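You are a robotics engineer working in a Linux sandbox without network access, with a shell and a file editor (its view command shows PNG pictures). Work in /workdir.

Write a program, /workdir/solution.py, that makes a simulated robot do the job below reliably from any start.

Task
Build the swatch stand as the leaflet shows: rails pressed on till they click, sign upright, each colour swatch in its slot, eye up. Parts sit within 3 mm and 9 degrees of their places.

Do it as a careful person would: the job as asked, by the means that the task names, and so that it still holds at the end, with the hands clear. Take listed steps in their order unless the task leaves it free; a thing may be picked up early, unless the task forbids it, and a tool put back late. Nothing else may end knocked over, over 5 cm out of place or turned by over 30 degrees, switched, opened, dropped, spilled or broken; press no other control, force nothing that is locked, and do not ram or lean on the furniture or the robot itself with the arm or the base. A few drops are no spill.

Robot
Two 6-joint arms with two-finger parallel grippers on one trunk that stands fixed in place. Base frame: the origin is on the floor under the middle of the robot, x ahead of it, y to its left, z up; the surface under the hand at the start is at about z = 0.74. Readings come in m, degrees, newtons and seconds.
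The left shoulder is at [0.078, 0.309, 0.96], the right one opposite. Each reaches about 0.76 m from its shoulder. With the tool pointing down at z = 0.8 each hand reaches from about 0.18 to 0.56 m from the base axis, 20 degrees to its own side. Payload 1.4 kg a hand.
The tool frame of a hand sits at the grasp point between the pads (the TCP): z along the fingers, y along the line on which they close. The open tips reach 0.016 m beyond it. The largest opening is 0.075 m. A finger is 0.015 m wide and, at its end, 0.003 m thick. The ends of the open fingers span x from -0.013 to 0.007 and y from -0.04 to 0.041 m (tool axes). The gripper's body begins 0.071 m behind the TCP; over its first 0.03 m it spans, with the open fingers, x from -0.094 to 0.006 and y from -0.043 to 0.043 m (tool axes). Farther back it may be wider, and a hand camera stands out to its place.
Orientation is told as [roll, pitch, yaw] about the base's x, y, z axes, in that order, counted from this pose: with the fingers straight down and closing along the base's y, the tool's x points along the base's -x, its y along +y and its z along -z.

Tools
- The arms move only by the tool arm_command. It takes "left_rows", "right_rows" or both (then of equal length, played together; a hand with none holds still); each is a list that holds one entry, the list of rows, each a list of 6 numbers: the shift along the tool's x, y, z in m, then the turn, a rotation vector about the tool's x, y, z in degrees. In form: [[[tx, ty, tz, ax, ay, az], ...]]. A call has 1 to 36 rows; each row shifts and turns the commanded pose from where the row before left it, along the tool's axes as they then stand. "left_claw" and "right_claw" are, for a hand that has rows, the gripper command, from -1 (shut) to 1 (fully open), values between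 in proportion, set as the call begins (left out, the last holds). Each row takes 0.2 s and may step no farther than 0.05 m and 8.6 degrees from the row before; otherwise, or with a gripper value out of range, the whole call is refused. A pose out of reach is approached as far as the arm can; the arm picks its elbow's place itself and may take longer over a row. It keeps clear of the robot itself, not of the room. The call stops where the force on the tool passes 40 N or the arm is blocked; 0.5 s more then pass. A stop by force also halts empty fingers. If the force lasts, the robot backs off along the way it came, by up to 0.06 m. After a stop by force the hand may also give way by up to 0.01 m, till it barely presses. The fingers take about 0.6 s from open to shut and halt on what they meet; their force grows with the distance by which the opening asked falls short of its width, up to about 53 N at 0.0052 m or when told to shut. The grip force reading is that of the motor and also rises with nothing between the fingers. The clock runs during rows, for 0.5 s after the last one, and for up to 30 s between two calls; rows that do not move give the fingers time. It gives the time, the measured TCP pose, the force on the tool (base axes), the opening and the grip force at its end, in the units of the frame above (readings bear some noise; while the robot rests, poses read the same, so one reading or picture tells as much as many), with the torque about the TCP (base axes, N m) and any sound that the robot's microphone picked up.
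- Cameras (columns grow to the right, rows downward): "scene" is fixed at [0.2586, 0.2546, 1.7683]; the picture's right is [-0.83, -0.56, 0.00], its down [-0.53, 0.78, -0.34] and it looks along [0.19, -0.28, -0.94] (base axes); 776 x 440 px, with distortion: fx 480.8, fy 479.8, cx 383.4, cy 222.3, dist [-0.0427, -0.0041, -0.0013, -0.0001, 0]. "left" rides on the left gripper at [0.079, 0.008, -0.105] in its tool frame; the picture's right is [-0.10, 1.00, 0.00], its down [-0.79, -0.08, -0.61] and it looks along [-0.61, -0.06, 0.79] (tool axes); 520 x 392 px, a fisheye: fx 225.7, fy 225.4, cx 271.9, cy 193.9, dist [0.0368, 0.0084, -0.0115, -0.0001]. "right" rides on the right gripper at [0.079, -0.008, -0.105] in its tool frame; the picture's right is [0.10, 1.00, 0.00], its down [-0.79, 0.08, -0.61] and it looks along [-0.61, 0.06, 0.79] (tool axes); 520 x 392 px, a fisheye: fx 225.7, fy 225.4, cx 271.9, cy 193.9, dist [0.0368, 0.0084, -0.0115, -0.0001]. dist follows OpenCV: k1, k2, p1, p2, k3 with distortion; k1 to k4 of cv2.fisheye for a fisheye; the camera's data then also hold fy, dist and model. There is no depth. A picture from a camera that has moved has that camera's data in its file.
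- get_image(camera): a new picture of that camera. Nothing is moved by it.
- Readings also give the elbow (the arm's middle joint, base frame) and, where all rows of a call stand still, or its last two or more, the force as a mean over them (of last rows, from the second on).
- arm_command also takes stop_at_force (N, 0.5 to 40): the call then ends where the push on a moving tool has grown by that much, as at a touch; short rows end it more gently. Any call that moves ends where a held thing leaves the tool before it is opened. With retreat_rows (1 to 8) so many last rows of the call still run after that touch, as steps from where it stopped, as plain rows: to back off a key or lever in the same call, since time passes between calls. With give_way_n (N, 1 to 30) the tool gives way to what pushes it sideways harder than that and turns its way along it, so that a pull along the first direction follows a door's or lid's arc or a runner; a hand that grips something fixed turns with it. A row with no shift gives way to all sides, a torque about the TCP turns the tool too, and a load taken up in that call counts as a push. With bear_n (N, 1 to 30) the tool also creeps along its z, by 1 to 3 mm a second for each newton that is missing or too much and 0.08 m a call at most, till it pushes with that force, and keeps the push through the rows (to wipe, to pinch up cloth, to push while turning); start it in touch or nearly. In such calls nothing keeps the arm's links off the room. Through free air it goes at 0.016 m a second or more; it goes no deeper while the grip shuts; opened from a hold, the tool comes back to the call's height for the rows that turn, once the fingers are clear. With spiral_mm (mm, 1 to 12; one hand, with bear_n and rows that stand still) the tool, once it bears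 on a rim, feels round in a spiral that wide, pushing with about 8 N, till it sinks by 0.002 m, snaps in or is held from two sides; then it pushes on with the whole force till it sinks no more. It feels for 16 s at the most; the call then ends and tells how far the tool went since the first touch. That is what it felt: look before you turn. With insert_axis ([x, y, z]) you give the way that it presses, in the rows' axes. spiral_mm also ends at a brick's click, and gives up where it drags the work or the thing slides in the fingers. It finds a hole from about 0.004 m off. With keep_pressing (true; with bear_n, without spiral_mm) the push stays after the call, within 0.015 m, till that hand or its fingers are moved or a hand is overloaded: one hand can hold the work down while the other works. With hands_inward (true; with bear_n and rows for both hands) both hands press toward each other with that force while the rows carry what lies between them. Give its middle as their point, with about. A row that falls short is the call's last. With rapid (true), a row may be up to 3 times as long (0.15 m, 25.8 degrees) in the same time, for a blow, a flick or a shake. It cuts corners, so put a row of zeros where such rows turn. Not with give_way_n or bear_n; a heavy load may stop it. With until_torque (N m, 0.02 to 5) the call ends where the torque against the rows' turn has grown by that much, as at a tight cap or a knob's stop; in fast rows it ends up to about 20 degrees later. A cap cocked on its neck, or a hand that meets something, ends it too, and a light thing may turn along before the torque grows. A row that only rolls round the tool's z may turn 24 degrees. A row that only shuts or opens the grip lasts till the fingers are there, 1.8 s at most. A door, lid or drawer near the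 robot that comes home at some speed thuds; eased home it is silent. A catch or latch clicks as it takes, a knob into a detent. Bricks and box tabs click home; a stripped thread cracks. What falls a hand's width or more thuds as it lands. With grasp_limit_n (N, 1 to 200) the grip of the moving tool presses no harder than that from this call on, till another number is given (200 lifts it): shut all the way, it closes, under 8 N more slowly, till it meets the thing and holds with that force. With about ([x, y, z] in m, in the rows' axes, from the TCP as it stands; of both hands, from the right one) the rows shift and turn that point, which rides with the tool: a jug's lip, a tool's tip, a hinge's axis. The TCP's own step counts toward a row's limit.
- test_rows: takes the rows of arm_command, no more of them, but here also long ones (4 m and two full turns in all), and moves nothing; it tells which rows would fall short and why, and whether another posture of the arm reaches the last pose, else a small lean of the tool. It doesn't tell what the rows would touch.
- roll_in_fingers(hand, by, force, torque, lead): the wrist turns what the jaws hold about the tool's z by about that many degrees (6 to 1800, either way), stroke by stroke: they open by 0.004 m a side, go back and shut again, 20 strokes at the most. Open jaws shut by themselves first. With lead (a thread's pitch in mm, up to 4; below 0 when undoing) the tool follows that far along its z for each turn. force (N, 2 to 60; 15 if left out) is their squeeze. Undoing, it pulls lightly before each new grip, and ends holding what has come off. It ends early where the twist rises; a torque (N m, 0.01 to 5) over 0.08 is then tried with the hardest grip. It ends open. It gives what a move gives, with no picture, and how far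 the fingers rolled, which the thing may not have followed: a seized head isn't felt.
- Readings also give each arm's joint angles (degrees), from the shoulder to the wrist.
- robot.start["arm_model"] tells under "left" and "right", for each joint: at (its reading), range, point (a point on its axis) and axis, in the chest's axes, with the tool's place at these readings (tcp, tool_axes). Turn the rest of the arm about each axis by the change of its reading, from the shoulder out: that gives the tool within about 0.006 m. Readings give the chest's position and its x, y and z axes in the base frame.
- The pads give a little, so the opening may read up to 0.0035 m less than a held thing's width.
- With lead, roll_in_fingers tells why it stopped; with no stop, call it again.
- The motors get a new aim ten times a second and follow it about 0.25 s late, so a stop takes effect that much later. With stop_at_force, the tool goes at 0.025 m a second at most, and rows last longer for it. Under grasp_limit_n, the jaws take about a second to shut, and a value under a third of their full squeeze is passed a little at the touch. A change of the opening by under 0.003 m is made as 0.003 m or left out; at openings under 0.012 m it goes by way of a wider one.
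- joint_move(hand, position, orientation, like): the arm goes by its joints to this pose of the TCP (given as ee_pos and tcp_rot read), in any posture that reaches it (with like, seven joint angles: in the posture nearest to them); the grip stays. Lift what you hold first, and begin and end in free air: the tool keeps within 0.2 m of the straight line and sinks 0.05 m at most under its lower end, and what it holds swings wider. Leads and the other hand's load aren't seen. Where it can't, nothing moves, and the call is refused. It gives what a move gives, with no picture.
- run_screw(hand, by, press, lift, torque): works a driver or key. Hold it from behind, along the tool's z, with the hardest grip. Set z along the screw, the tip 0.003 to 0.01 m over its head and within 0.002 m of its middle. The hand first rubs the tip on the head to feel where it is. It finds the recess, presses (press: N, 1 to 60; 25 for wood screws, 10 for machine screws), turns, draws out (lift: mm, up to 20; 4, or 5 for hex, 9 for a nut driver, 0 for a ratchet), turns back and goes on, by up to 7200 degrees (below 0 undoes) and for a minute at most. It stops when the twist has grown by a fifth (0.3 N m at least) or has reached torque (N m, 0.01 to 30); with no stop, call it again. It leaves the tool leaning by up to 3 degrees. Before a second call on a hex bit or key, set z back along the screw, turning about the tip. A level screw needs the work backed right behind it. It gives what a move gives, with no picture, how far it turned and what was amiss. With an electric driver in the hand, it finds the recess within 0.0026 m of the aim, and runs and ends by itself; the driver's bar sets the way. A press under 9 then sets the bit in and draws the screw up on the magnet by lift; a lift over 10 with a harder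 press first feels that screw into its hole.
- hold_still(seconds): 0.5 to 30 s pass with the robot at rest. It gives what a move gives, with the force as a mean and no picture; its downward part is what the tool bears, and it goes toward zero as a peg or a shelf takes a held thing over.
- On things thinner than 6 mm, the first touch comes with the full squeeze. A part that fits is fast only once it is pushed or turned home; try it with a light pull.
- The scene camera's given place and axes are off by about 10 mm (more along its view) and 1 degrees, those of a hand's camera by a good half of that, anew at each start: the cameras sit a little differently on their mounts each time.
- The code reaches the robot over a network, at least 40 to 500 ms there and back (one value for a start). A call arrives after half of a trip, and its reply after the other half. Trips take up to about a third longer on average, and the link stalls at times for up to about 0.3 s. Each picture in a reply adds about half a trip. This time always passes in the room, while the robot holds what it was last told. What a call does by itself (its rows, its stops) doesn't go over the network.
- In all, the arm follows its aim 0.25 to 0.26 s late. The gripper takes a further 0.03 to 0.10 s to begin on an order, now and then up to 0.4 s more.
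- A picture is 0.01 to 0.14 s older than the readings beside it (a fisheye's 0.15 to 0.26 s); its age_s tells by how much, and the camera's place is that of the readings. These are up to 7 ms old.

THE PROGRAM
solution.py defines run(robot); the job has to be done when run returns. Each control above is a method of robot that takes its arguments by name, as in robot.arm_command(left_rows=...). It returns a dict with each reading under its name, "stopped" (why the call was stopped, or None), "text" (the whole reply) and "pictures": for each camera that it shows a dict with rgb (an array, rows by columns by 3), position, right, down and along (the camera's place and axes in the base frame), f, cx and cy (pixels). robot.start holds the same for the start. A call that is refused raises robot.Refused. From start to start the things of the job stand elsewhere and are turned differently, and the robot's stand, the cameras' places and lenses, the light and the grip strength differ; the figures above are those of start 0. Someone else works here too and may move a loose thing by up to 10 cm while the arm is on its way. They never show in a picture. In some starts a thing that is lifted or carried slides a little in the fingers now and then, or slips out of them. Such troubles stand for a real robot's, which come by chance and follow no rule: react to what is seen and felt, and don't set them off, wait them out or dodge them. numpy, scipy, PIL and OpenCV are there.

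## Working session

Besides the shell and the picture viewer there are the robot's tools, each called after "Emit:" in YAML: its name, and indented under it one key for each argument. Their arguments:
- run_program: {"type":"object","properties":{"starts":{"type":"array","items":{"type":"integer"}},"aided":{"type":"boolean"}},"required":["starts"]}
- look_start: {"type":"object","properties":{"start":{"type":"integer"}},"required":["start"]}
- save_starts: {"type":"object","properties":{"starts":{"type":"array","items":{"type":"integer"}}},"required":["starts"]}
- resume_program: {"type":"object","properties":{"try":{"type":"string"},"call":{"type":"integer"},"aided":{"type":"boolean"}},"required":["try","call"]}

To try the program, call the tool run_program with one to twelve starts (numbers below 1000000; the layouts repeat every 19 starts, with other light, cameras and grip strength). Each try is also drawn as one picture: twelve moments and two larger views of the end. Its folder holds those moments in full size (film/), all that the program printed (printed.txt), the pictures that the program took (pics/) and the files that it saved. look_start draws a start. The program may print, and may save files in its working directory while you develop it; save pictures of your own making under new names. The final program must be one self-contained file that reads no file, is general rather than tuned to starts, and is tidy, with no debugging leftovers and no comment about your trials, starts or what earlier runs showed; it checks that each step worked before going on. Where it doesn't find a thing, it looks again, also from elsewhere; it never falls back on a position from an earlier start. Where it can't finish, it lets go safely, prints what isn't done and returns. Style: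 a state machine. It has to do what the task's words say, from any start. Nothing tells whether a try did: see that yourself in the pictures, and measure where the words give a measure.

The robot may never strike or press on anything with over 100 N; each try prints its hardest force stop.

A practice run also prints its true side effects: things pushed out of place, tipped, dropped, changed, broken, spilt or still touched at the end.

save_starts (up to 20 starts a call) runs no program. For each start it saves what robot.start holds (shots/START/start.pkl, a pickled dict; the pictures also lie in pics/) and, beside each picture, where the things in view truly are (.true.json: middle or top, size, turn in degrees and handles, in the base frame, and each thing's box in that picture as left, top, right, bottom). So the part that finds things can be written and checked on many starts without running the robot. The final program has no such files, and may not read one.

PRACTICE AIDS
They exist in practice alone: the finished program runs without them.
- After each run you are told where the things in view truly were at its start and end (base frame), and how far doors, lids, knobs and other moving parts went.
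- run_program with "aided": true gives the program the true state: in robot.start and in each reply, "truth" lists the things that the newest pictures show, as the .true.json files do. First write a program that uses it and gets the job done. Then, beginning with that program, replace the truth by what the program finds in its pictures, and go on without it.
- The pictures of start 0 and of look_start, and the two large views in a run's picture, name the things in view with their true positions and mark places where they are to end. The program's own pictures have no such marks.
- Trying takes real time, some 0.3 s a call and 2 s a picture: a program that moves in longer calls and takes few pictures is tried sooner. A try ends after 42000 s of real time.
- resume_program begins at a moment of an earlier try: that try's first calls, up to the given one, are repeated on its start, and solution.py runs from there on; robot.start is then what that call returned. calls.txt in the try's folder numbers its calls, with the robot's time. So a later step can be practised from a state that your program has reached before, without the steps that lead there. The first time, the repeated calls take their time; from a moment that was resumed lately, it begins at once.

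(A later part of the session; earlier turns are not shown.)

```bash
cd /workdir; sed -n 1,420p src/a_base.py
```

```text
"""Builds the swatch stand: rails on the plinth, swatches in their slots, sign in the ridge.

Lengths are in mm and angles in degrees unless a name says otherwise. Both hand cameras feed one
Kalman filter that holds the poses of all parts and the errors of the arms; a state machine (Job)
picks, places and checks one part after the other.
"""
import re
import time
from copy import copy
from functools import cache
from itertools import product

import cv2
import numpy as np
from scipy.optimize import linear_sum_assignment
from scipy.spatial.transform import Rotation

# ---------------------------------------------------------------- geometry

UP = np.array([0.0, 0.0, 1.0])
TOOL_DOWN = np.diag([-1.0, 1.0, -1.0])
TABLE_Z = 740.0


def rx(angle):
    c, s = np.cos(np.radians(angle)), np.sin(np.radians(angle))
    return np.array([[1, 0, 0], [0, c, -s], [0, s, c]])


def ry(angle):
    c, s = np.cos(np.radians(angle)), np.sin(np.radians(angle))
    return np.array([[c, 0, s], [0, 1, 0], [-s, 0, c]])


def rz(angle):
    c, s = np.cos(np.radians(angle)), np.sin(np.radians(angle))
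    return np.array([[c, -s, 0], [s, c, 0], [0, 0, 1]])


def unit(vector):
    return vector / np.linalg.norm(vector)


def pose(position=(0, 0, 0), rotation=np.eye(3)):
    T = np.eye(4)
    T[:3, :3], T[:3, 3] = rotation, position
    return T


def inv(T):
    return pose(-T[:3, :3].T @ T[:3, 3], T[:3, :3].T)


def apply(T, points):
    return np.asarray(points, float) @ T[:3, :3].T + T[:3, 3]


def shifted(T, shift):
    return pose(T[:3, 3] + shift, T[:3, :3])


def nudged(T, step):
    """T shifted by step[:3] and turned about its own origin by step[3:] (rad), in its parent's axes."""
    return pose(T[:3, 3] + step[:3], Rotation.from_rotvec(step[3:]).as_matrix() @ T[:3, :3])


def difference(A, B):
    """The step for which nudged(A, step) is B."""
    return np.r_[B[:3, 3] - A[:3, 3], Rotation.from_matrix(B[:3, :3] @ A[:3, :3].T).as_rotvec()]


def distance(A, B):
    step = difference(A, B)
    return np.linalg.norm(step[:3]), np.degrees(np.linalg.norm(step[3:]))


def yaw_of(T):
    return np.degrees(np.arctan2(T[1, 0], T[0, 0]))


def wrap(angle, period=360):
    return (angle + period / 2) % period - period / 2


def tool_pose(position, yaw=0, lean=0, tilt=0):
    """A tool pointing down, leaning its tips away from its camera and tilted across the jaws."""
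    return pose(position, rz(yaw) @ rx(tilt) @ ry(-lean) @ TOOL_DOWN)


def ring(corners):
    """Each corner of a closed outline with the next one."""
    return zip(corners, corners[1:] + corners[:1])


def spread(shift, turn):
    """Six standard deviations (mm, rad) from one or three values each in mm and degrees."""
    return np.r_[np.broadcast_to(shift, 3), np.radians(np.broadcast_to(turn, 3))]


def frame_twists(origin, axes):
    """World twists (velocity at the world origin, turn) of shifts along and turns about given axes."""
    return np.block([[axes, np.cross(origin, axes.T).T], [np.zeros((3, 3)), axes]])


# ---------------------------------------------------------------- estimation

class Belief:
    """Joint covariance of everything that is estimated; each owner keeps its own mean."""

    def __init__(self):
        self.cov = np.zeros((0, 0))
        self.owners = []

    def add(self, owner, sigma):
        start = len(self.cov)
        owner.block = np.arange(start, start + len(sigma))
        self.cov = np.pad(self.cov, (0, len(sigma)))
        self.owners.append(owner)
        self.loosen(owner.block, sigma)

    def loosen(self, block, sigma):
        self.cov[block, block] += np.square(sigma)

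    def fade(self, block, keep, sigma):
        """Keeps only a share of what is known of a block and fills up with a fresh prior."""
        keep = np.broadcast_to(keep, len(block))
        self.cov[block] *= keep[:, None]
        self.cov[:, block] *= keep
        self.loosen(block, sigma * np.sqrt(1 - keep ** 2))

    def shift(self, step):
        for owner in self.owners:
            if step[owner.block].any():
                owner.nudge(step[owner.block])

    def save(self):
        return self.cov.copy(), [(owner.parent, owner.mean) for owner in self.owners]

    def restore(self, saved):
        self.cov = saved[0].copy()
        for owner, (parent, mean) in zip(self.owners, saved[1]):
            owner.parent, owner.mean = parent, mean


class Frame:
    """An estimated pose (mean) in a parent frame; no parent means the robot's base."""

    def __init__(self, belief, parent=None, mean=np.eye(4), sigma=np.zeros(6)):
        self.belief, self.parent, self.mean = belief, parent, mean
        belief.add(self, sigma)

    @property
    def T(self):
        return self.parent.T @ self.mean if self.parent else self.mean

    def nudge(self, step):
        self.mean = nudged(self.mean, step)

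    def put(self, parent, mean, sigma):
        self.parent, self.mean = parent, mean
        self.belief.fade(self.block, 0.0, sigma)

    def loosen(self, sigma, pivot=None):
        """Allows for a motion by shifts and by turns about a pivot, both in the parent's axes."""
        lever = np.zeros(3) if pivot is None else pivot - self.mean[:3, 3]
        motions = frame_twists(lever, np.eye(3)) * sigma
        self.belief.cov[np.ix_(self.block, self.block)] += motions @ motions.T

    def twists(self):
        """World twist of this frame for each entry of the belief."""
        G = self.parent.twists() if self.parent else np.zeros((6, len(self.belief.cov)))
        G[:, self.block] = frame_twists(self.T[:3, 3], self.parent.T[:3, :3] if self.parent else np.eye(3))
        return G


class Pin:
    """A pose that is taken as exact relative to a frame."""

    def __init__(self, frame, T):
        self.frame, self.belief, self.twists, self.mean = frame, frame.belief, frame.twists, inv(frame.T) @ T

    @property
    def T(self):
        return self.frame.T @ self.mean


# ---------------------------------------------------------------- arms

UPPER_ARM, FOREARM, FOREARM_BEND, WRIST_LINK = 264.0, 252.24, 13.76, 74.0
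WRIST_TO_TCP = np.array([44.0, 0.0, 166.3])
JOINT_LOW = np.array([-120, -88, 0, -88, -88, -118])
JOINT_HIGH = np.array([120, 118, 175, 88, 88, 118])
OFFSET_SIGMA = np.radians([1.0, 1.0, 1.0, 2.0, 2.5, 2.5])
SAG = np.radians([0.0, 0.0, 1.6, 2.9, 1.7, 0.0])
SAG_SIGMA = np.radians([0.0, 1.0, 1.5, 3.0, 3.0, 2.0])
PLAY_SIGMA = np.radians([0.1, 0.08, 0.1, 0.2, 0.3, 0.3])
BACKLASH = np.array([0.1, 0, 0, 0, 0, 0.04])
STIFFNESS = np.array([80, 80, 80, 10, 10, 10])
FRICTION_LAG = np.array([0.25, 0.3, 0.25, 0.4, 0.4, 0.4])


def frame_room(T):
    """How far the hand's camera is in front of or above the robot's frame."""
    x, _, z = apply(T, (79, 0, -105))
    return max(x - 200, z - 870)


class Arm:
    """One arm: kinematics, latest readings, and the estimated difference between read and true joints.

    The difference (mean, rad) is a fixed offset, a sag under the hand's weight and a changing play;
    the slack of the gears comes on top of it.
    """

    def __init__(self, name, belief, start):
        self.name, self.belief = name, belief
        self.side = 1 if name == "left" else -1
        self.base = np.array([60.0, 300.0 * self.side, 960.0])
        self.mean = np.r_[np.zeros(6), SAG, np.zeros(6)]
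        belief.add(self, np.r_[OFFSET_SIGMA, SAG_SIGMA, PLAY_SIGMA])
        self.parent = self.joints = self.held = self.grip_width = self.cached = None
        self.slack, self.astray = np.zeros(6), False
        self.read(start)
        self.command, self.gain, self.sides = self.reading, np.ones(3, np.float32), np.tile(SIDE_LIGHT, (8, 1))
        self.droop, self.friction, self.heading = np.zeros(6), FRICTION_LAG.copy(), np.zeros(6)
        self.mount = inv(self.reading) @ camera_pose(start["pictures"][name])
        self.camera = Frame(belief, self, self.mount, spread((6, 4, 8), 0.5))

    def read(self, reply):
        roll, pitch, yaw = reply[self.name + "_tcp_rot"]
        self.reading = pose(1000 * np.array(reply[self.name + "_ee_pos"]), rz(yaw) @ ry(pitch) @ rx(roll) @ TOOL_DOWN)
        self.opening = 1000 * reply[self.name + "_opening"]
        joints = self.inverse(self.reading)[0]
        if self.joints is not None:
            self.slack = np.clip(self.slack - (joints - self.joints), -BACKLASH, BACKLASH)
            self.forget_play(np.exp(-np.abs(joints - self.joints).mean() / 3 - np.abs(joints - self.joints) / 2))
        self.joints = joints

    def forget_play(self, keep):
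        self.belief.fade(self.block[12:], keep, PLAY_SIGMA)
        self.mean = np.r_[self.mean[:12], self.mean[12:] * keep]

    def nudge(self, step):
        self.mean = self.mean + step

    def chain(self, q):
        """TCP pose, and a point on and the direction of each joint axis."""
        plane = rz(q[0])
        shoulder = self.base + plane[:, 0] * 20
        elbow = shoulder + plane @ ry(q[1]) @ UP * UPPER_ARM
        fold = elbow + plane @ ry(q[1] + q[2] - FOREARM_BEND) @ UP * FOREARM
        link = plane @ ry(q[1] + q[2] + q[3] - 180)
        wrist = fold - link[:, 2] * WRIST_LINK
        hand = link @ rx(q[4]) @ rz(q[5])
        T = pose(wrist + hand @ TOOL_DOWN @ WRIST_TO_TCP, hand @ TOOL_DOWN)
        points = np.array([self.base, shoulder, elbow, fold, wrist, wrist])
        return T, points, np.array([UP, plane[:, 1], plane[:, 1], plane[:, 1], link[:, 0], hand[:, 2]])

    def inverse(self, T):
        """Joint angles for a TCP pose, and the room left to the nearest limit (mm of reach or degrees)."""
        wrist = T[:3, 3] - T[:3, :3] @ WRIST_TO_TCP - self.base
        azimuth = np.degrees(np.arctan2(wrist[1], wrist[0]))
        M = rz(-azimuth) @ T[:3, :3] @ TOOL_DOWN
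        pitch = np.arctan2(M[0, 2], M[2, 2])
        out = np.hypot(*wrist[:2]) - 20 + WRIST_LINK * np.sin(pitch)
        high = wrist[2] + WRIST_LINK * np.cos(pitch)
        span = np.hypot(out, high)
        bend = np.arccos(np.clip((span ** 2 - UPPER_ARM ** 2 - FOREARM ** 2) / (2 * UPPER_ARM * FOREARM), -1, 1))
        shoulder = np.arctan2(out, high) - np.arctan2(FOREARM * np.sin(bend), UPPER_ARM + FOREARM * np.cos(bend))
        elbow = bend + np.radians(FOREARM_BEND)
        q = np.r_[azimuth, np.degrees([shoulder, elbow, pitch + np.pi - shoulder - elbow,
                                       np.arcsin(np.clip(-M[1, 2], -1, 1)), np.arctan2(M[1, 0], M[1, 1])])]
        return q, min(UPPER_ARM + FOREARM - span, (q - JOINT_LOW).min(), (JOINT_HIGH - q).min())

    def levers(self, q):
        """Lever (m) of the hand's weight about each joint."""
        T, points, axes = self.chain(q)
        return (axes * np.cross(T[:3, 3] - 130 * T[:3, 2] - points, -UP)).sum(1) / 1000

    def error(self, q):
        return np.degrees(self.mean[:6] + self.mean[6:12] * self.levers(q) + self.mean[12:]) + self.slack

    @property
    def T(self):
        """Where the tool truly is."""
        if not self.cached or self.cached[0] is not self.joints or self.cached[1] is not self.mean:
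            self.cached = self.joints, self.mean, self.chain(self.joints + self.error(self.joints))[0]
        return self.cached[2]

    def twists(self):
        _, points, axes = self.chain(self.joints + self.error(self.joints))
        joint = np.vstack([np.cross(points, axes).T, axes.T])
        G = np.zeros((6, len(self.belief.cov)))
        G[:, self.block] = np.hstack([joint, joint * self.levers(self.joints), joint])
        return G

    def aim(self, T):
        """The joint readings at which the tool truly is at T."""
        q = self.inverse(T)[0]
        return q - self.error(q)

    def commanded(self, q):
        """The pose to command so that the joints come to these readings, the elbow kept a little bent."""
        q = q + self.droop
        q = q + max(0, FOREARM_BEND + 6 - q[2]) * np.array([0, -0.49, 1, -0.51, 0, 0])
        return self.chain(np.clip(q, JOINT_LOW, JOINT_HIGH))[0]

    def wind_up(self, force, point):
        """How far the joints have to be commanded beyond their place to exert a force (N) at a point."""
        _, points, axes = self.chain(self.joints + self.error(self.joints))
        return np.degrees((axes * np.cross(point - points, force)).sum(1) / 1000 / STIFFNESS)

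    def learn_lag(self, travel):
        """Splits what the joints fell short of their command into a droop and a friction part."""
        surprise = self.inverse(self.command)[0] - self.joints - self.droop - self.heading * self.friction
        surprise *= (travel * self.heading > 0.05) | (surprise * self.heading > 0)
        self.droop += 0.55 * surprise
        self.friction = np.clip(self.friction + 0.12 * surprise * self.heading, 0.1, 1.5)

    def room(self, T):
        """The least margin of a true tool pose to the joint limits, the reach and the robot's own frame."""
        q, room = self.inverse(T)
        if room < -10:
            return room
        read = self.chain(q - self.error(q))[0]
        return min(room, self.inverse(read)[1], frame_room(read))


# ---------------------------------------------------------------- parts

COLOURS = dict(
    table=(174, 155, 120), tray=(172, 165, 146), wood=(218, 184, 132), plinth=(80, 80, 82), bevel=(58, 58, 58),
    steel=(150, 150, 152), sign=(228, 228, 228), finger=(70, 70, 72),
    white=(230, 230, 230), grey=(150, 155, 160), brown=(150, 108, 80), black=(58, 57, 55),
    green=(70, 160, 95), teal=(55, 162, 160), blue=(70, 108, 205), purple=(130, 85, 185),
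    red=(198, 65, 60), orange=(238, 125, 55), yellow=(232, 198, 55), pink=(225, 118, 165))
SIDE_LIGHT = np.array([0.63, 0.59, 0.54])
OTHER_LIGHTS = np.array([(0.38, 0.35, 0.31), (0.95, 0.93, 0.9)])
ROWS = dict(high=("white", "grey", "brown", "black"), middle=("green", "teal", "blue", "purple"),
            low=("red", "orange", "yellow", "pink"))
RAIL_HEIGHT = dict(low=16, middle=32, high=48)
RAIL_Y = dict(low=-62, middle=-14, high=34)
SLOT_X, SLOT_DEPTH, RIDGE_DEPTH, CHAMFER = (-60, -20, 20, 60), 10, 14, 1.5
SLAB, RAIL_Z, RIDGE_TOP, RIDGE_Y, TENON_X, TENON_TOP = 13, 13.4, 27, 78.5, 87, 22
CORNER = 8
TRAY_FLOOR, STRIP_TOP, SIGN_STRIP_X = 4, 16, 100
TRAY_PLACES = tuple(product((-85, -25), (-70, 0, 70)))


class Body(Frame):
    """A part made of convex pieces, with dark holes in top faces and the edges that cameras can follow.

    Its origin is the middle of its underside, x runs along it and z is up. Each piece lies between
    a low and a high bound along each of the normals, the first three of which are x, y and z.
    Its bars (a frame at the fingertips' height, and a width) are what it can be slid by.
    """

    def __init__(self, belief, name, slants=()):
        super().__init__(belief)
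        self.name, self.kind, self.holder, self.seat = name, name, None, None
        self.normals = np.array([*np.eye(3), *slants])
        self.low, self.high = np.zeros((2, 0, len(self.normals)))
        self.colour, self.points, self.tangents = np.zeros((3, 0, 3))
        self.holes, self.bars = np.zeros((0, 5)), []

    def piece(self, corners, colour):
        bounds = np.array(corners) @ self.normals.T
        self.low, self.high = np.vstack([self.low, bounds.min(0)]), np.vstack([self.high, bounds.max(0)])
        self.colour = np.vstack([self.colour, COLOURS[colour]])

    def box(self, low, high, colour, edges="tvb"):
        """Adds a box with its top (t), vertical (v) and bottom (b) edges."""
        self.piece([low, high], colour)
        corners = [(low[0], low[1]), (high[0], low[1]), (high[0], high[1]), (low[0], high[1])]
        for a, b in ring(corners):
            ends = dict(t=((*a, high[2]), (*b, high[2])), b=((*a, low[2]), (*b, low[2])),
                        v=((*a, low[2]), (*a, high[2])))
            for kind in edges:
                self.edge(*ends[kind])

    def outside(self, points):
        """How far each point lies outside each piece's box along x, y and z (below 0: between its faces)."""
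        local = apply(inv(self.T), points)[:, None]
        return np.maximum(self.low[:, :3] - local, local - self.high[:, :3])

    def hole(self, x, y, z, half_x, half_y):
        """Adds a hole with a chamfered mouth."""
        self.holes = np.vstack([self.holes, (x, y, z, half_x, half_y)])
        for rim in (0, CHAMFER):
            corners = [(x + i * (half_x + rim), y + j * (half_y + rim), z - CHAMFER + rim)
                       for i, j in ((-1, -1), (1, -1), (1, 1), (-1, 1))]
            for a, b in ring(corners):
                self.edge(a, b, trim=0.5 + rim)

    def edge(self, a, b, step=2.0, trim=1.5):
        run = np.subtract(b, a, dtype=float)
        length = np.linalg.norm(run)
        count = max(1, round((length - 2 * trim) / step))
        along = trim + (np.arange(count) + 0.5) / count * (length - 2 * trim)
        self.points = np.vstack([self.points, a + along[:, None] * run / length])
        self.tangents = np.vstack([self.tangents, np.tile(run * step / length, (count, 1))])


def make_plinth(belief):
    body = Body(belief, "plinth")
    body.box((-105, -92, 5), (105, 92, SLAB - 2), "bevel", "tb")
    body.box((-103, -90, 3), (103, 90, SLAB), "plinth", "t")
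    body.box((-95, RIDGE_Y - 9, SLAB), (95, RIDGE_Y + 9, RIDGE_TOP), "plinth", "tv")
    body.hole(0, RIDGE_Y, RIDGE_TOP, 85.4, 2.3)
    body.bars.append((pose((0, RIDGE_Y, SLAB + 3.5)), 18))
    for x, y in product((-TENON_X, TENON_X), RAIL_Y.values()):
        body.box((x - 5, y - 2, SLAB), (x + 5, y + 2, TENON_TOP - 0.6), "steel", "t")
    return body


def make_tray(belief):
    body = Body(belief, "tray")
    body.box((-127.5, -135, 0), (127.5, 135, TRAY_FLOOR), "tray", "")
    for a, b in (((-127.5, -135), (-127.5, 135)), ((-127.5, -135), (127.5, -135)), ((-127.5, 135), (127.5, 135))):
        body.edge((*a, 0), (*b, 0))
```

```bash
cd /workdir; sed -n 420,924p src/a_base.py
```

```text
        body.edge((*a, 0), (*b, 0))
    for side in (-1, 1):
        body.box((126 * side - 1.5, -135, TRAY_FLOOR), (126 * side + 1.5, 135, 12), "tray", "tb" if side < 0 else "")
        body.box((-127.5, 133.5 * side - 1.5, TRAY_FLOOR), (127.5, 133.5 * side + 1.5, 12), "tray", "tb")
    for x in sorted({x for x, _ in TRAY_PLACES}):
        body.box((x - 7, -105, TRAY_FLOOR), (x + 7, 105, STRIP_TOP), "tray")
        body.bars.append((pose((x, 0, TRAY_FLOOR + 3.5), rz(90)), 14))
    return body


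def make_rail(belief, name):
    body = Body(belief, name + " rail")
    body.kind, body.height, body.width, body.depth = "rail", RAIL_HEIGHT[name], 22, TENON_TOP - RAIL_Z
    body.box((-99, -11, 0), (99, 11, body.height), "wood")
    for x in SLOT_X:
        body.hole(x, 0, body.height, 15.35, 2.3)
    for x in (-TENON_X, TENON_X):
        body.hole(x, 0, body.height, 5.9, 2.3)
    return body


def make_swatch(belief):
    body = Body(belief, "swatch", [ry(angle) @ UP for angle in (-60, -30, 30, 60)])
    body.kind, body.height, body.width, body.depth = "swatch", 50, 4, SLOT_DEPTH
    half = [(15, 0)] + [(15 - CORNER, 50 - CORNER) + CORNER / ry(15)[0, 0] * ry(angle)[::2, 2] for angle in (75, 45, 15)]
    outline = half + [(-x, z) for x, z in half[::-1]]
    body.piece([(x, y, z) for x, z in outline for y in (-2, 2)], "grey")
    for (a, b), y in product(ring(outline), (-2, 2)):
        body.edge((a[0], y, a[1]), (b[0], y, b[1]), trim=0.06 * np.hypot(a[0] - b[0], a[1] - b[1]))
    return body


def make_sign(belief):
    body = Body(belief, "sign")
    body.kind, body.height, body.width, body.depth = "sign", 128, 4, RIDGE_DEPTH
    body.box((-85, -2, 0), (85, 2, 128), "sign")
    for z, names in zip((119.7, 108.5, 97.2), ROWS.values()):
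        for x, name in zip((11, 30.5, 50, 69.5), names):
            corners = [(x + i * 8.5, -2.02, z + j * 5) for i, j in ((-1, -1), (1, -1), (1, 1), (-1, 1))]
            body.piece([*corners, (x, 0, z)], name)
            for a, b in ring(corners):
                body.edge(a, b, step=4)
    return body


def make_leaflet(belief):
    body = Body(belief, "leaflet")
    body.box((150, -215, 0), (330, 215, 300), "sign", "")
    return body


# ---------------------------------------------------------------- vision

OPPONENT = np.array([[1 / 3, 1 / 3, 1 / 3], [1.5, -1.5, 0], [0.9, 0.9, -1.8]], np.float32)
EDGE_NOISE = 0.35
ON_LEVEL = spread((5, 5, 0.3), (0.1, 0.1, 3))
FACE_SPOTS = np.array(list(product((-9, -3, 3, 9), (0,), range(5, 46, 5))))
FINGER_OUTER = np.array([[7.2, 2.6, 13.6], [7.15, 5.35, -1], [7.25, 7.64, -14.2], [7.3, 15.9, -34], [7.3, 23.4, -52]])
FINGER_INNER = np.array([[-37.55, 1.58, -24], [-23.5, 0.5, -9], [-12.4, 0.05, 4], [-1.4, 0.17, 15]])
FINGER_TIP = np.array([[7.6, 0.9, 12.2], [7.4, 1.7, 12.85]])
FINGER_ROOT = np.array([[7.3, 27, -60], [7.3, 0, -60], [7.3, 0, 14], [-70, 4, -58]])


def camera_pose(picture):
    U, _, V = np.linalg.svd(np.array([picture["right"], picture["down"], picture["along"]]).T)
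    return pose(1000 * np.array(picture["position"]), U @ V)


def sample(image, pixels):
    flat = pixels.reshape(-1, 2).astype(np.float32)
    grid = np.pad(flat, ((0, -len(flat) % 1024), (0, 0))).reshape(-1, 1024, 2)
    values = cv2.remap(image, grid, None, cv2.INTER_LINEAR, borderMode=cv2.BORDER_REPLICATE)
    return values.reshape(-1, 3)[:len(flat)].reshape(*pixels.shape[:-1], 3)


def cast(bodies, eye, rays, tints=()):
    """Range, colour and outward normal of what unit rays from the eye meet first.
    A body with a tint shows that colour all over, as a top face does."""
    reach = np.where(rays[:, 2] < -1e-3, (TABLE_Z - eye[2]) / np.minimum(rays[:, 2], -1e-3), 9e3)
    colour, facing = np.tile(np.array(COLOURS["table"], float), (len(rays), 1)), np.tile(UP, (len(rays), 1))
    for body in bodies:
        T = body.T
        normals = T[:3, :3] @ body.normals.T
        start, way = (eye - T[:3, 3]) @ normals, rays @ normals
        way[np.abs(way) < 1e-9] = 1e-9
        a, b = (body.low.min(0) - start) / way, (body.high.max(0) - start) / way
        leave = np.maximum(a, b).min(1)
        near = np.nonzero((np.minimum(a, b).max(1) < np.minimum(leave, reach)) & (leave > 0))[0]
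        if not len(near):
            continue
        a, b = (body.low - start) / way[near, None], (body.high - start) / way[near, None]
        walls = np.minimum(a, b)
        enter = walls.max(2)
        enter[(enter > np.maximum(a, b).min(2)) | (enter < 0)] = np.inf
        hit = np.nonzero(enter.min(1) < reach[near])[0]
        piece, near = enter[hit].argmin(1), near[hit]
        face, reach[near] = walls[hit, piece].argmax(1), enter[hit, piece]
        colour[near], facing[near] = body.colour[piece], -np.sign(way[near, face, None]) * normals.T[face]
        if body in tints:
            colour[near], facing[near] = tints[body], UP
        start, way = start[:3], way[:, :3]
        off = (start + way[near] * reach[near, None])[:, None] - body.holes[:, :3]
        ray, hole = np.nonzero((np.abs(off[..., :2]) < body.holes[:, 3:] + CHAMFER).all(2) & (np.abs(off[..., 2]) < 1e-3))
        mouth = near[ray]
        deeper = CHAMFER / np.abs(way[mouth, 2])
        reach[mouth] += deeper
        colour[mouth[(np.abs(off[ray, hole, :2] + way[mouth, :2] * deeper[:, None]) < body.holes[hole, 3:]).all(1)]] *= 0.42
    return reach, colour, facing


def colour_gap(seen, own, limit, light):
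    """How unlike its own colour a surface looks, below 1 for what shade or this much light can do."""
    lit = np.minimum([own * SIDE_LIGHT / SIDE_LIGHT[1] * k for k in np.linspace(0.59, max(light, 0.59), 4)], limit)
    seen, lit, own = (np.log(np.add(rgb, 20)) @ OPPONENT.T for rgb in (seen, lit, own))
    return np.linalg.norm((seen - lit) / (0.75, 0.25, 0.3) / (1, *[1 + 1.5 * np.hypot(*own[1:])] * 2), axis=-1).min()


def octant(facing):
    return np.round(np.arctan2(facing[..., 1], facing[..., 0]) / (np.pi / 4)).astype(int) % 8


def shaded(colour, facing, side_light):
    return colour * (1 + (side_light - 1) * np.minimum(1 - facing[:, 2:], 1.2))


class View:
    """A picture from a hand's fisheye camera, in brightness and two colour differences."""

    def __init__(self, arm, picture, scene):
        self.arm, self.camera = arm, arm.camera
        self.rgb = picture["rgb"].astype(np.float32)
        self.focal = np.array([picture["f"], picture["fy"]])
        self.centre = np.array([picture["cx"], picture["cy"]])
        self.lens = np.r_[picture["dist"][3::-1], 1]
        self.clear = self.clear_of_gripper()
        self.gain, self.sides = self.measure_light(scene)
        self.levels = {0: self.rgb * self.gain @ OPPONENT.T}
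        self.tints = {}

    def measure_light(self, scene):
        """The gain for each colour channel that makes top faces as bright as the models,
        and how much light falls on the side faces of each octant."""
        arm, pixels = self.arm, np.mgrid[50:480:6, 20:240:6].reshape(2, -1).T
        reach, colour, facing = cast(scene, self.camera.T[:3, 3], self.rays(pixels))
        actual = sample(self.rgb, pixels) + 1
        usable = self.sees(pixels) & (reach < 450) & (colour.min(1) > 110)
        top = usable & (facing[:, 2] > 0.9) & (actual.min(1) > 60)
        if top.sum() > 60:
            arm.gain = np.median((colour / actual)[top], 0).astype(np.float32)
        light, arm.sides = actual * arm.gain / colour, arm.sides.copy()
        side = usable & (np.abs(facing[:, 2]) < 0.3) & (light.min(1) > 0.3) & (np.ptp(np.log(light / SIDE_LIGHT), axis=1) < 0.4)
        for k in range(8):
            some = light[side & (octant(facing) == k)]
            if len(some) > 15:
                arm.sides[k] = np.percentile(some, 60, 0)
        return arm.gain, arm.sides

    def face_colour(self, swatch, scene):
        """The colour of a swatch's face, if enough of it shows."""
        eye, spots = self.camera.T[:3, 3], apply(swatch.T, FACE_SPOTS)
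        ranges = np.linalg.norm(spots - eye, axis=1)
        rays, pixels = (spots - eye) / ranges[:, None], self.project(spots)
        slant = np.abs(rays @ swatch.T[:3, 1])
        shows = self.sees(pixels) & (slant > ranges / 600) & (cast(scene, eye, rays)[0] > ranges - 3 / (slant + 1e-6))
        return np.median(sample(self.rgb, pixels[shows]), 0) * self.gain if shows.sum() >= 8 else None

    def take_tints(self, swatches, scene):
        """Notes how the swatches look in this light, where that suits their own colours."""
        for swatch in swatches:
            colour = self.face_colour(swatch, scene)
            if colour is not None and colour_gap(colour, swatch.colour[0], 255 * self.gain, 1.3 * self.sides.max()) < 1:
                self.tints[swatch] = colour
            else:
                self.tints.pop(swatch, None)

    def blurred(self, sigma):
        if sigma not in self.levels:
            self.levels[sigma] = cv2.GaussianBlur(self.levels[0], (0, 0), sigma)
        return self.levels[sigma]

    def project(self, points, T=None):
        T = self.camera.T if T is None else T
        local = (points - T[:3, 3]) @ T[:3, :3]
        radius = np.hypot(local[..., 0], local[..., 1]) + 1e-9
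        angle = np.minimum(np.arctan2(radius, local[..., 2]), 1.5)
        return local[..., :2] * (angle * np.polyval(self.lens, angle ** 2) / radius)[..., None] * self.focal + self.centre

    def rays(self, pixels):
        plane = (pixels - self.centre) / self.focal
        angle = radius = np.linalg.norm(plane, axis=-1) + 1e-12
        for _ in range(4):
            angle = radius / np.polyval(self.lens, angle ** 2)
        return np.concatenate([plane * (np.sin(angle) / radius)[..., None], np.cos(angle)[..., None]], -1) @ self.camera.T[:3, :3].T

    def finger(self, points, side):
        """Points of a finger, in the tool's axes, at the present opening."""
        return (points + (0, self.arm.opening / 2, 0)) * (1, side, 1)

    def clear_of_gripper(self):
        height, width = self.rgb.shape[:2]
        clear = np.zeros((height, width), np.uint8)
        cv2.circle(clear, (width // 2, height // 2), 245, 1, -1)
        front = self.project(np.array([[8, y, -56] for y in np.linspace(-75, 75, 9)]), self.camera.mean)
        cv2.fillPoly(clear, [np.vstack([front, (front[-1, 0], height), (front[0, 0], height)]).astype(np.int32)], 0)
        for side in (-1, 1):
            for outline in (np.vstack([FINGER_OUTER, FINGER_ROOT[:3]]), np.vstack([FINGER_ROOT[2:0:-1], FINGER_ROOT[3:], FINGER_INNER])):
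                outline = np.linspace(outline, np.roll(outline, -1, 0), 5, axis=1).reshape(-1, 3)
                pixels = self.project(self.finger(outline, side), self.camera.mean)
                cv2.fillPoly(clear, [pixels.round().astype(np.int32)], 0)
        return cv2.erode(clear, np.ones((7, 7), np.uint8), borderValue=0).astype(bool)

    def hide(self, points):
        """Leaves out the part of the picture that something convex covers."""
        hull = cv2.convexHull(self.project(points).round().astype(np.int32))
        cover = cv2.fillConvexPoly(np.zeros(self.clear.shape, np.uint8), hull, 1)
        self.clear &= ~cv2.dilate(cover, np.ones((5, 5), np.uint8)).astype(bool)

    def sees(self, pixels):
        at = np.clip(pixels + 0.5, 0, np.array(self.clear.shape[::-1]) - 1).astype(int)
        return self.clear[at[..., 1], at[..., 0]]


class Marks:
    """Points on visible edges, each with the steps of colour that are expected across it in different light
    and with the axes of its body along which a shift would show there."""

    def __init__(self, view, points, tangents, owners, axes):
        self.view, self.points, self.owners = view, points, owners
        self.pixels = view.project(points)
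        run = view.project(points + tangents) - self.pixels
        self.length = np.linalg.norm(run, axis=1) + 1e-9
        self.along = run / self.length[:, None]
        self.across = self.along[:, ::-1] * (1, -1)
        self.crosses = np.abs(tangents @ axes) < 0.5 * np.linalg.norm(tangents, axis=1, keepdims=True)
        self.step = np.zeros((len(points), 1, 3), np.float32)

    def __len__(self):
        return len(self.points)

    def only(self, which):
        some = copy(self)
        vars(some).update({name: value[which] for name, value in vars(self).items() if name != "view"})
        return some

    @classmethod
    def on_bodies(cls, view, bodies, scene, gap=2.5, lights=OTHER_LIGHTS):
        marks = cls(view, np.vstack([apply(b.T, b.points) for b in bodies]),
                    np.vstack([b.tangents @ b.T[:3, :3].T for b in bodies]),
                    np.concatenate([np.full(len(b.points), k) for k, b in enumerate(bodies)]), bodies[0].T[:3, :3])
        spaced = np.diff(np.floor(np.cumsum(np.minimum(marks.length / gap, 1)) + 1e-6), prepend=-1) > 0
        marks = marks.only(spaced & view.sees(marks.pixels) & (marks.length > 0.25))
        eye = view.camera.T[:3, 3]
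        ranges = np.linalg.norm(marks.points - eye, axis=1)
        marks = marks.only(cast(scene, eye, (marks.points - eye) / ranges[:, None])[0] > ranges - 1.2)
        beside = marks.pixels[:, None] + np.array([-1.6, -0.25, 0.25, 1.6])[:, None] * marks.across[:, None]
        reach, colour, facing = cast(scene, eye, view.rays(beside.reshape(-1, 2)), view.tints)
        lights = [view.sides[octant(facing)], *lights]
        colours = np.stack([shaded(colour, facing, light) for light in lights], 1).reshape(-1, 4, len(lights), 3)
        steps = np.diff(np.minimum(colours, 255 * view.gain) @ OPPONENT.T, axis=1)
        sizes = np.linalg.norm(steps[:, :, 0], axis=2)
        marks.step = steps[:, 1].astype(np.float32)
        outward = np.sign(reach[2::4] - reach[1::4])[:, None]
        for k, body in enumerate(bodies):
            own = marks.owners == k
            if body in view.tints and own.any():
                beyond = sample(view.blurred(1), marks.pixels[own] + 6 * outward[own] * marks.across[own])
                marks.step[own, 1:] = marks.step[own, :1]
                marks.step[own, 0] = outward[own] * (beyond - OPPONENT @ view.tints[body])
        return marks.only((sizes[:, 1] > 14) & (sizes[:, 0] + sizes[:, 2] < 0.45 * sizes[:, 1]))

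    @classmethod
    def on_fingers(cls, view):
        points, tangents = [], []
        for side, line in product((-1, 1), (FINGER_OUTER, FINGER_TIP, FINGER_INNER)):
            line = apply(view.arm.T, view.finger(line, side))
            for a, b in zip(line, line[1:]):
                points += [a + (b - a) * t for t in np.linspace(0.1, 0.9, 8)]
                tangents += [(b - a) * side / 8] * 8
        marks = cls(view, np.array(points), np.array(tangents), np.zeros(len(points), int), np.zeros((3, 3)))
        marks.step[:] = OPPONENT @ np.subtract(COLOURS["table"], COLOURS["finger"])
        return marks

    def match(self, change):
        """Part of a colour change that lies along each mark's step, and how well it fits (0 to 1)."""
        sizes = np.linalg.norm(self.step, axis=2, keepdims=True) + 1e-6
        along = np.max([np.einsum("...c,...c->...", change, way) for way in (self.step / np.maximum(sizes, 14)).swapaxes(0, 1)], 0)
        strength = np.clip(along / (0.3 * sizes[:, 0, 0] + 8), -0.3, 1)
        return along, strength * along ** 2 / (np.einsum("...c,...c->...", change, change) + 1e-3)

    def agreement(self, pixels, blur=0):
        image, reach = self.view.blurred(blur), self.across * (1 + 0.8 * blur)
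        return self.match(sample(image, pixels + reach) - sample(image, pixels - reach))[1]

    def scores(self, pixels, blur=0):
        """The mean agreement of the marks that show a shift along x, y and z, and that of all."""
        agreement = self.agreement(pixels, blur)
        mean = agreement.sum(-1, keepdims=True) / (len(self) + 3)
        return np.concatenate([(agreement @ self.crosses + 4 * mean) / (self.crosses.sum(0) + 4) + 0.05, mean], -1)

    def score(self):
        return self.scores(self.pixels).min() if len(self) else 0.0

    def evidence(self):
        """How much more speaks for these edges than against them."""
        return np.sum(self.agreement(self.pixels) - 0.3) if len(self) else 0.0

    def find(self, pixels, radius):
        """Offset across each mark to the best edge within the radius, and that edge's quality."""
        offsets = np.arange(-radius - 1.5, radius + 1.51, 0.5)
        line = pixels + offsets[:, None, None] * self.across
        profile = sum(sample(self.view.levels[0], line + t * self.along) for t in (-1, 0, 1)) / 3
        strength, quality = self.match(profile[4:] - profile[:-4])
        peak = (strength[1:-1] >= strength[:-2]) & (strength[1:-1] > strength[2:])
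        rank = np.maximum(quality[1:-1], 0) * peak * np.exp(-0.5 * (offsets[3:-3, None] / radius) ** 2)
        best, each = rank.argmax(0) + 1, np.arange(len(self))
        before, at, after = (strength[best + k, each] for k in (-1, 0, 1))
        fine = np.clip(0.25 * (before - after) / np.minimum(before - 2 * at + after, -1e-6), -0.5, 0.5)
        return offsets[2:-2][best] + fine, quality[best, each] * (rank.max(0) > 0)

    def link(self, twists):
        """Notes how each mark moves, in space and in the picture, with m twists of its owner relative to the camera."""
        rate = np.stack([self.view.project(self.points + 0.01 * e) - self.pixels for e in np.eye(3)], -1) / 0.01
        twists = twists[self.owners]
        self.motion = twists[:, :3] + np.cross(twists[:, 3:], self.points[:, :, None], axis=1)
        self.slope = np.einsum("nc,ncd,ndm->nm", self.across, rate, self.motion)

    def moved(self, steps):
        return self.view.project(self.points + np.tensordot(steps, self.motion, (-1, -1)))

    def information(self, weight):
        """What the marks tell, in units of the prior; their errors are taken to average out only in part."""
        weight = weight * min(1, 25 / (weight.sum() + 1e-9)) / EDGE_NOISE ** 2
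        return self.slope.T @ (self.slope * weight[:, None]) + np.eye(self.slope.shape[1]), weight

    def solve(self, step, spent, radii):
        """Robust least squares for a step in units of the prior, of which some is spent already."""
        for radius in radii:
            offset, quality = self.find(self.moved(step), radius)
            wanted, noise = self.slope @ step + offset, max(radius / 4, EDGE_NOISE)
            for scale in (2 * noise, noise, noise):
                information, weight = self.information(quality / (1 + ((wanted - self.slope @ step) / scale) ** 2))
                step = np.linalg.solve(information, self.slope.T @ (weight * wanted) - spent)
        return step, information


def fit(view, frames, make_marks, need, close=False):
    """Updates the belief from the edges of some frames in a view, without a search if they are known
    to be close. Returns the agreement (0 to 1); below the needed one nothing is changed."""
    belief = view.camera.belief
    saved = belief.save()
    G = np.vstack([frame.twists() - view.camera.twists() for frame in frames])
    variance, axes = np.linalg.eigh(G @ belief.cov @ G.T)
    used = variance > 1e-10
    basis = belief.cov @ G.T @ axes[:, used] / np.sqrt(variance[used])
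    twists = (G @ basis).reshape(len(frames), 6, -1)
    spent = np.zeros(used.sum())
    for radii in ((6, 4, 3, 2), (3, 2, 1.5), (1.5, 1.5))[2 * close:]:
        marks = make_marks()
        if len(marks) < 8:
            belief.restore(saved)
            return 0.0
        marks.link(twists)
        step = np.zeros(len(spent)) if close or spent.any() else search(marks, radii)
        step, information = marks.solve(step, spent, radii[-3:])
        belief.shift(basis @ step)
        spent = spent + step
    score = make_marks().score()
    if score < need:
        belief.restore(saved)
    else:
        belief.cov -= basis @ (np.eye(len(spent)) - np.linalg.inv(information)) @ basis.T
    return score


def search(marks, radii):
    """The best starting step among random draws: first from the prior, then along the edges that fit."""
    random = np.random.default_rng(0)
    some = marks.only(np.argsort(random.random(len(marks)) * (marks.crosses @ marks.crosses.sum(0).clip(1) ** -1.0 + 1e-9) ** -0.7)[:200])
    best = none = np.zeros(marks.slope.shape[1])
    weight = np.zeros(len(marks))
    for tries in (8, 4):
        root = np.linalg.cholesky(np.linalg.inv(marks.information(weight)[0]))
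        blur = np.sqrt(2 * np.mean(np.sum((some.slope @ root) ** 2, 1)))
        if blur < 1.2:
            break
        draws = best + np.vstack([none, 1.3 * random.normal(size=(int(min(300 * tries, 60 * blur ** 2)), len(none))) @ root.T])
        scores = some.agreement(some.moved(draws), 2).mean(1)
        steps = [best] + [some.solve(draws[k], none, radii)[0] for k in np.argsort(-scores)[:tries]]
        best = max(steps, key=lambda step: marks.scores(marks.moved(step)).mean() - 0.002 * step @ step)
        scores = marks.scores(marks.moved(best))[:3]
        if scores.min() > 0.55:
            break
        weight = 1.0 * ~marks.crosses[:, scores.argmin()]
    return best


def family(holder, scene):
    """A body and everything that sits in it."""
    return [holder] + [part for body in scene if body.parent is holder for part in family(body, scene)]


def no_bonus(view, T, shifts):
    return 0.0


def scan(view, bodies, poses, shifts, blur, bonus=no_bonus):
    """Tries the first body, with what sits in it, at each pose with each shift. Returns placings, best first."""
    tried, body = [], bodies[0]
    before, body.parent = (body.parent, body.mean), None
    for body.mean in poses:
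        marks = Marks.on_bodies(view, bodies, bodies, gap=5, lights=())
        if len(marks) < 8:
            continue
        marks = marks.only(np.unique(np.linspace(0, len(marks) - 1, 70).astype(int)))
        pixels = view.project(marks.points + shifts[:, None])
        seen = view.sees(pixels)
        scores = 2 * (marks.agreement(pixels, blur) * seen).sum(1) / (seen.sum(1) + len(marks)) + bonus(view, body.T, shifts)
        tried += [(scores[k], shifted(body.T, shifts[k])) for k in np.argsort(-scores)[:12]]
    body.parent, body.mean = before
    return [T for _, T in sorted(tried, key=lambda item: -item[0])[:150]]


def distinct(poses, count):
    kept = []
    for T in poses:
        if len(kept) < count and not any(np.all(np.less(distance(T, other), (8, 6))) for other in kept):
            kept.append(T)
    return kept


def choose(views, body, scene, guesses, sigma, need, bonus=no_bonus):
    """Fits a body to the views from each guess and leaves it at the best result. Returns its score, or 0."""
    belief, bodies, scene = body.belief, family(body, scene), list(dict.fromkeys(scene + [body]))
    camera, start, best, result = views[0].camera, belief.save(), need, None
    for T in distinct(guesses, len(guesses)):
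        body.put(None, T, sigma)
        for view in views:
            fit(view, bodies, lambda: Marks.on_bodies(view, bodies, scene), 0.1)
        marks = [Marks.on_bodies(view, bodies, scene) for view in views]
        score = sum(each.score() * len(each) for each in marks) / (sum(map(len, marks)) + 10)
        score += np.sum(bonus(views[0], body.T, np.zeros((1, 3))))
        if score > best:
            best, result = score, (body.T, inv(camera.T) @ body.T)
        belief.restore(start)
    if not result:
        return 0.0
    body.put(None, result[0], sigma * (6, 6, 1, 1, 1, 3))
    for _ in range(2):
        G = body.twists() - camera.twists()
        twist = frame_twists(body.T[:3, 3], np.eye(3)) @ difference(body.T, camera.T @ result[1])
        belief.shift(belief.cov @ G.T @ np.linalg.solve(G @ belief.cov @ G.T, twist))
    for view in views:
        fit(view, bodies, lambda: Marks.on_bodies(view, bodies, scene), 0.1, close=True)
    return best


def hunt(views, body, scene, poses, shifts, need, blur=2, tries=8, bonus=no_bonus):
    """Searches views for a body that rests on something level."""
    guesses = [T for view in views for T in distinct(scan(view, family(body, scene), poses, shifts, blur, bonus), tries)]
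    return choose(views, body, scene, guesses, ON_LEVEL, need, bonus)


def apart_from(bodies, part):
    """A bonus that rules out placings at which a part would lie inside other bodies."""
    def bonus(view, T, shifts):
        core = apply(T, np.linspace(-0.8, 0.8, 5)[:, None] * (part.high[0, 0], 0, 0) + (0, 0, part.height / 2))
        inside = [(body.outside((core + shifts[:, None]).reshape(-1, 3)) < part.width / 4).all(2) for body in bodies if body is not part]
        return -1.0 * np.hstack(inside).reshape(len(shifts), -1).any(1)
    return bonus


def swatch_contrast(view, T, shifts):
    """How far the places for swatches in a tray stand out from the gaps beside them (0 to 0.5)."""
    spots = apply(T, [[(x, y + side, 36) for side in (0, -33, 33)] for x, y in TRAY_PLACES])
    colours = sample(view.blurred(2), view.project(spots + shifts[:, None, None]))
    contrast = np.linalg.norm(colours[:, :, 1:] - colours[:, :, :1], axis=3).min(2)
    return 0.5 * np.minimum(contrast / 70, 1).mean(1)


def swatch_colour(views, swatch):
    """The colour of a swatch in a tray: the hue of its face, as bright as its top edge is beside the strip's top."""
    def colour(view, spots):
        pixels = view.project(apply(swatch.T, list(spots)))
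        return np.median(sample(view.rgb, pixels), 0) * view.gain + 1, view.sees(pixels).mean()

    face, ratios = colour(views[0], product(range(-9, 10, 3), (0,), range(26, 45, 3)))[0], []
    for view in views:
        top, shows = colour(view, product(range(-6, 7, 2), (0,), (swatch.height,)))
        strip = colour(view, product((-31, -26, -21, 21, 26, 31), (-3, 0, 3), (STRIP_TOP - TRAY_FLOOR,)))[0]
        ratios += [top.mean() / strip.mean()] * (1 + 4 * int(shows > 0.5))
    return face / face.mean() * np.median(ratios) * np.mean(COLOURS["tray"] * SIDE_LIGHT)


def name_colours(colours, names):
    """Gives each measured colour a different one of the names."""
    def features(rgb):
        return np.log(np.asarray(rgb, float) + 15) @ OPPONENT.T
    lit = [COLOURS[name] * SIDE_LIGHT for name in names]
    cost = np.linalg.norm(features(colours)[:, None] - features(lit), axis=2)
    return [names[k] for k in linear_sum_assignment(cost ** 2)[1]]


def grid(half_x, half_y, step_x, step_y, rotation=np.eye(3)):
    xs, ys = (step * np.arange(-(half // step), half // step + 1) for half, step in ((half_x, step_x), (half_y, step_y)))
    return np.array([(x, y, 0) for x in xs for y in ys]) @ rotation.T
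```

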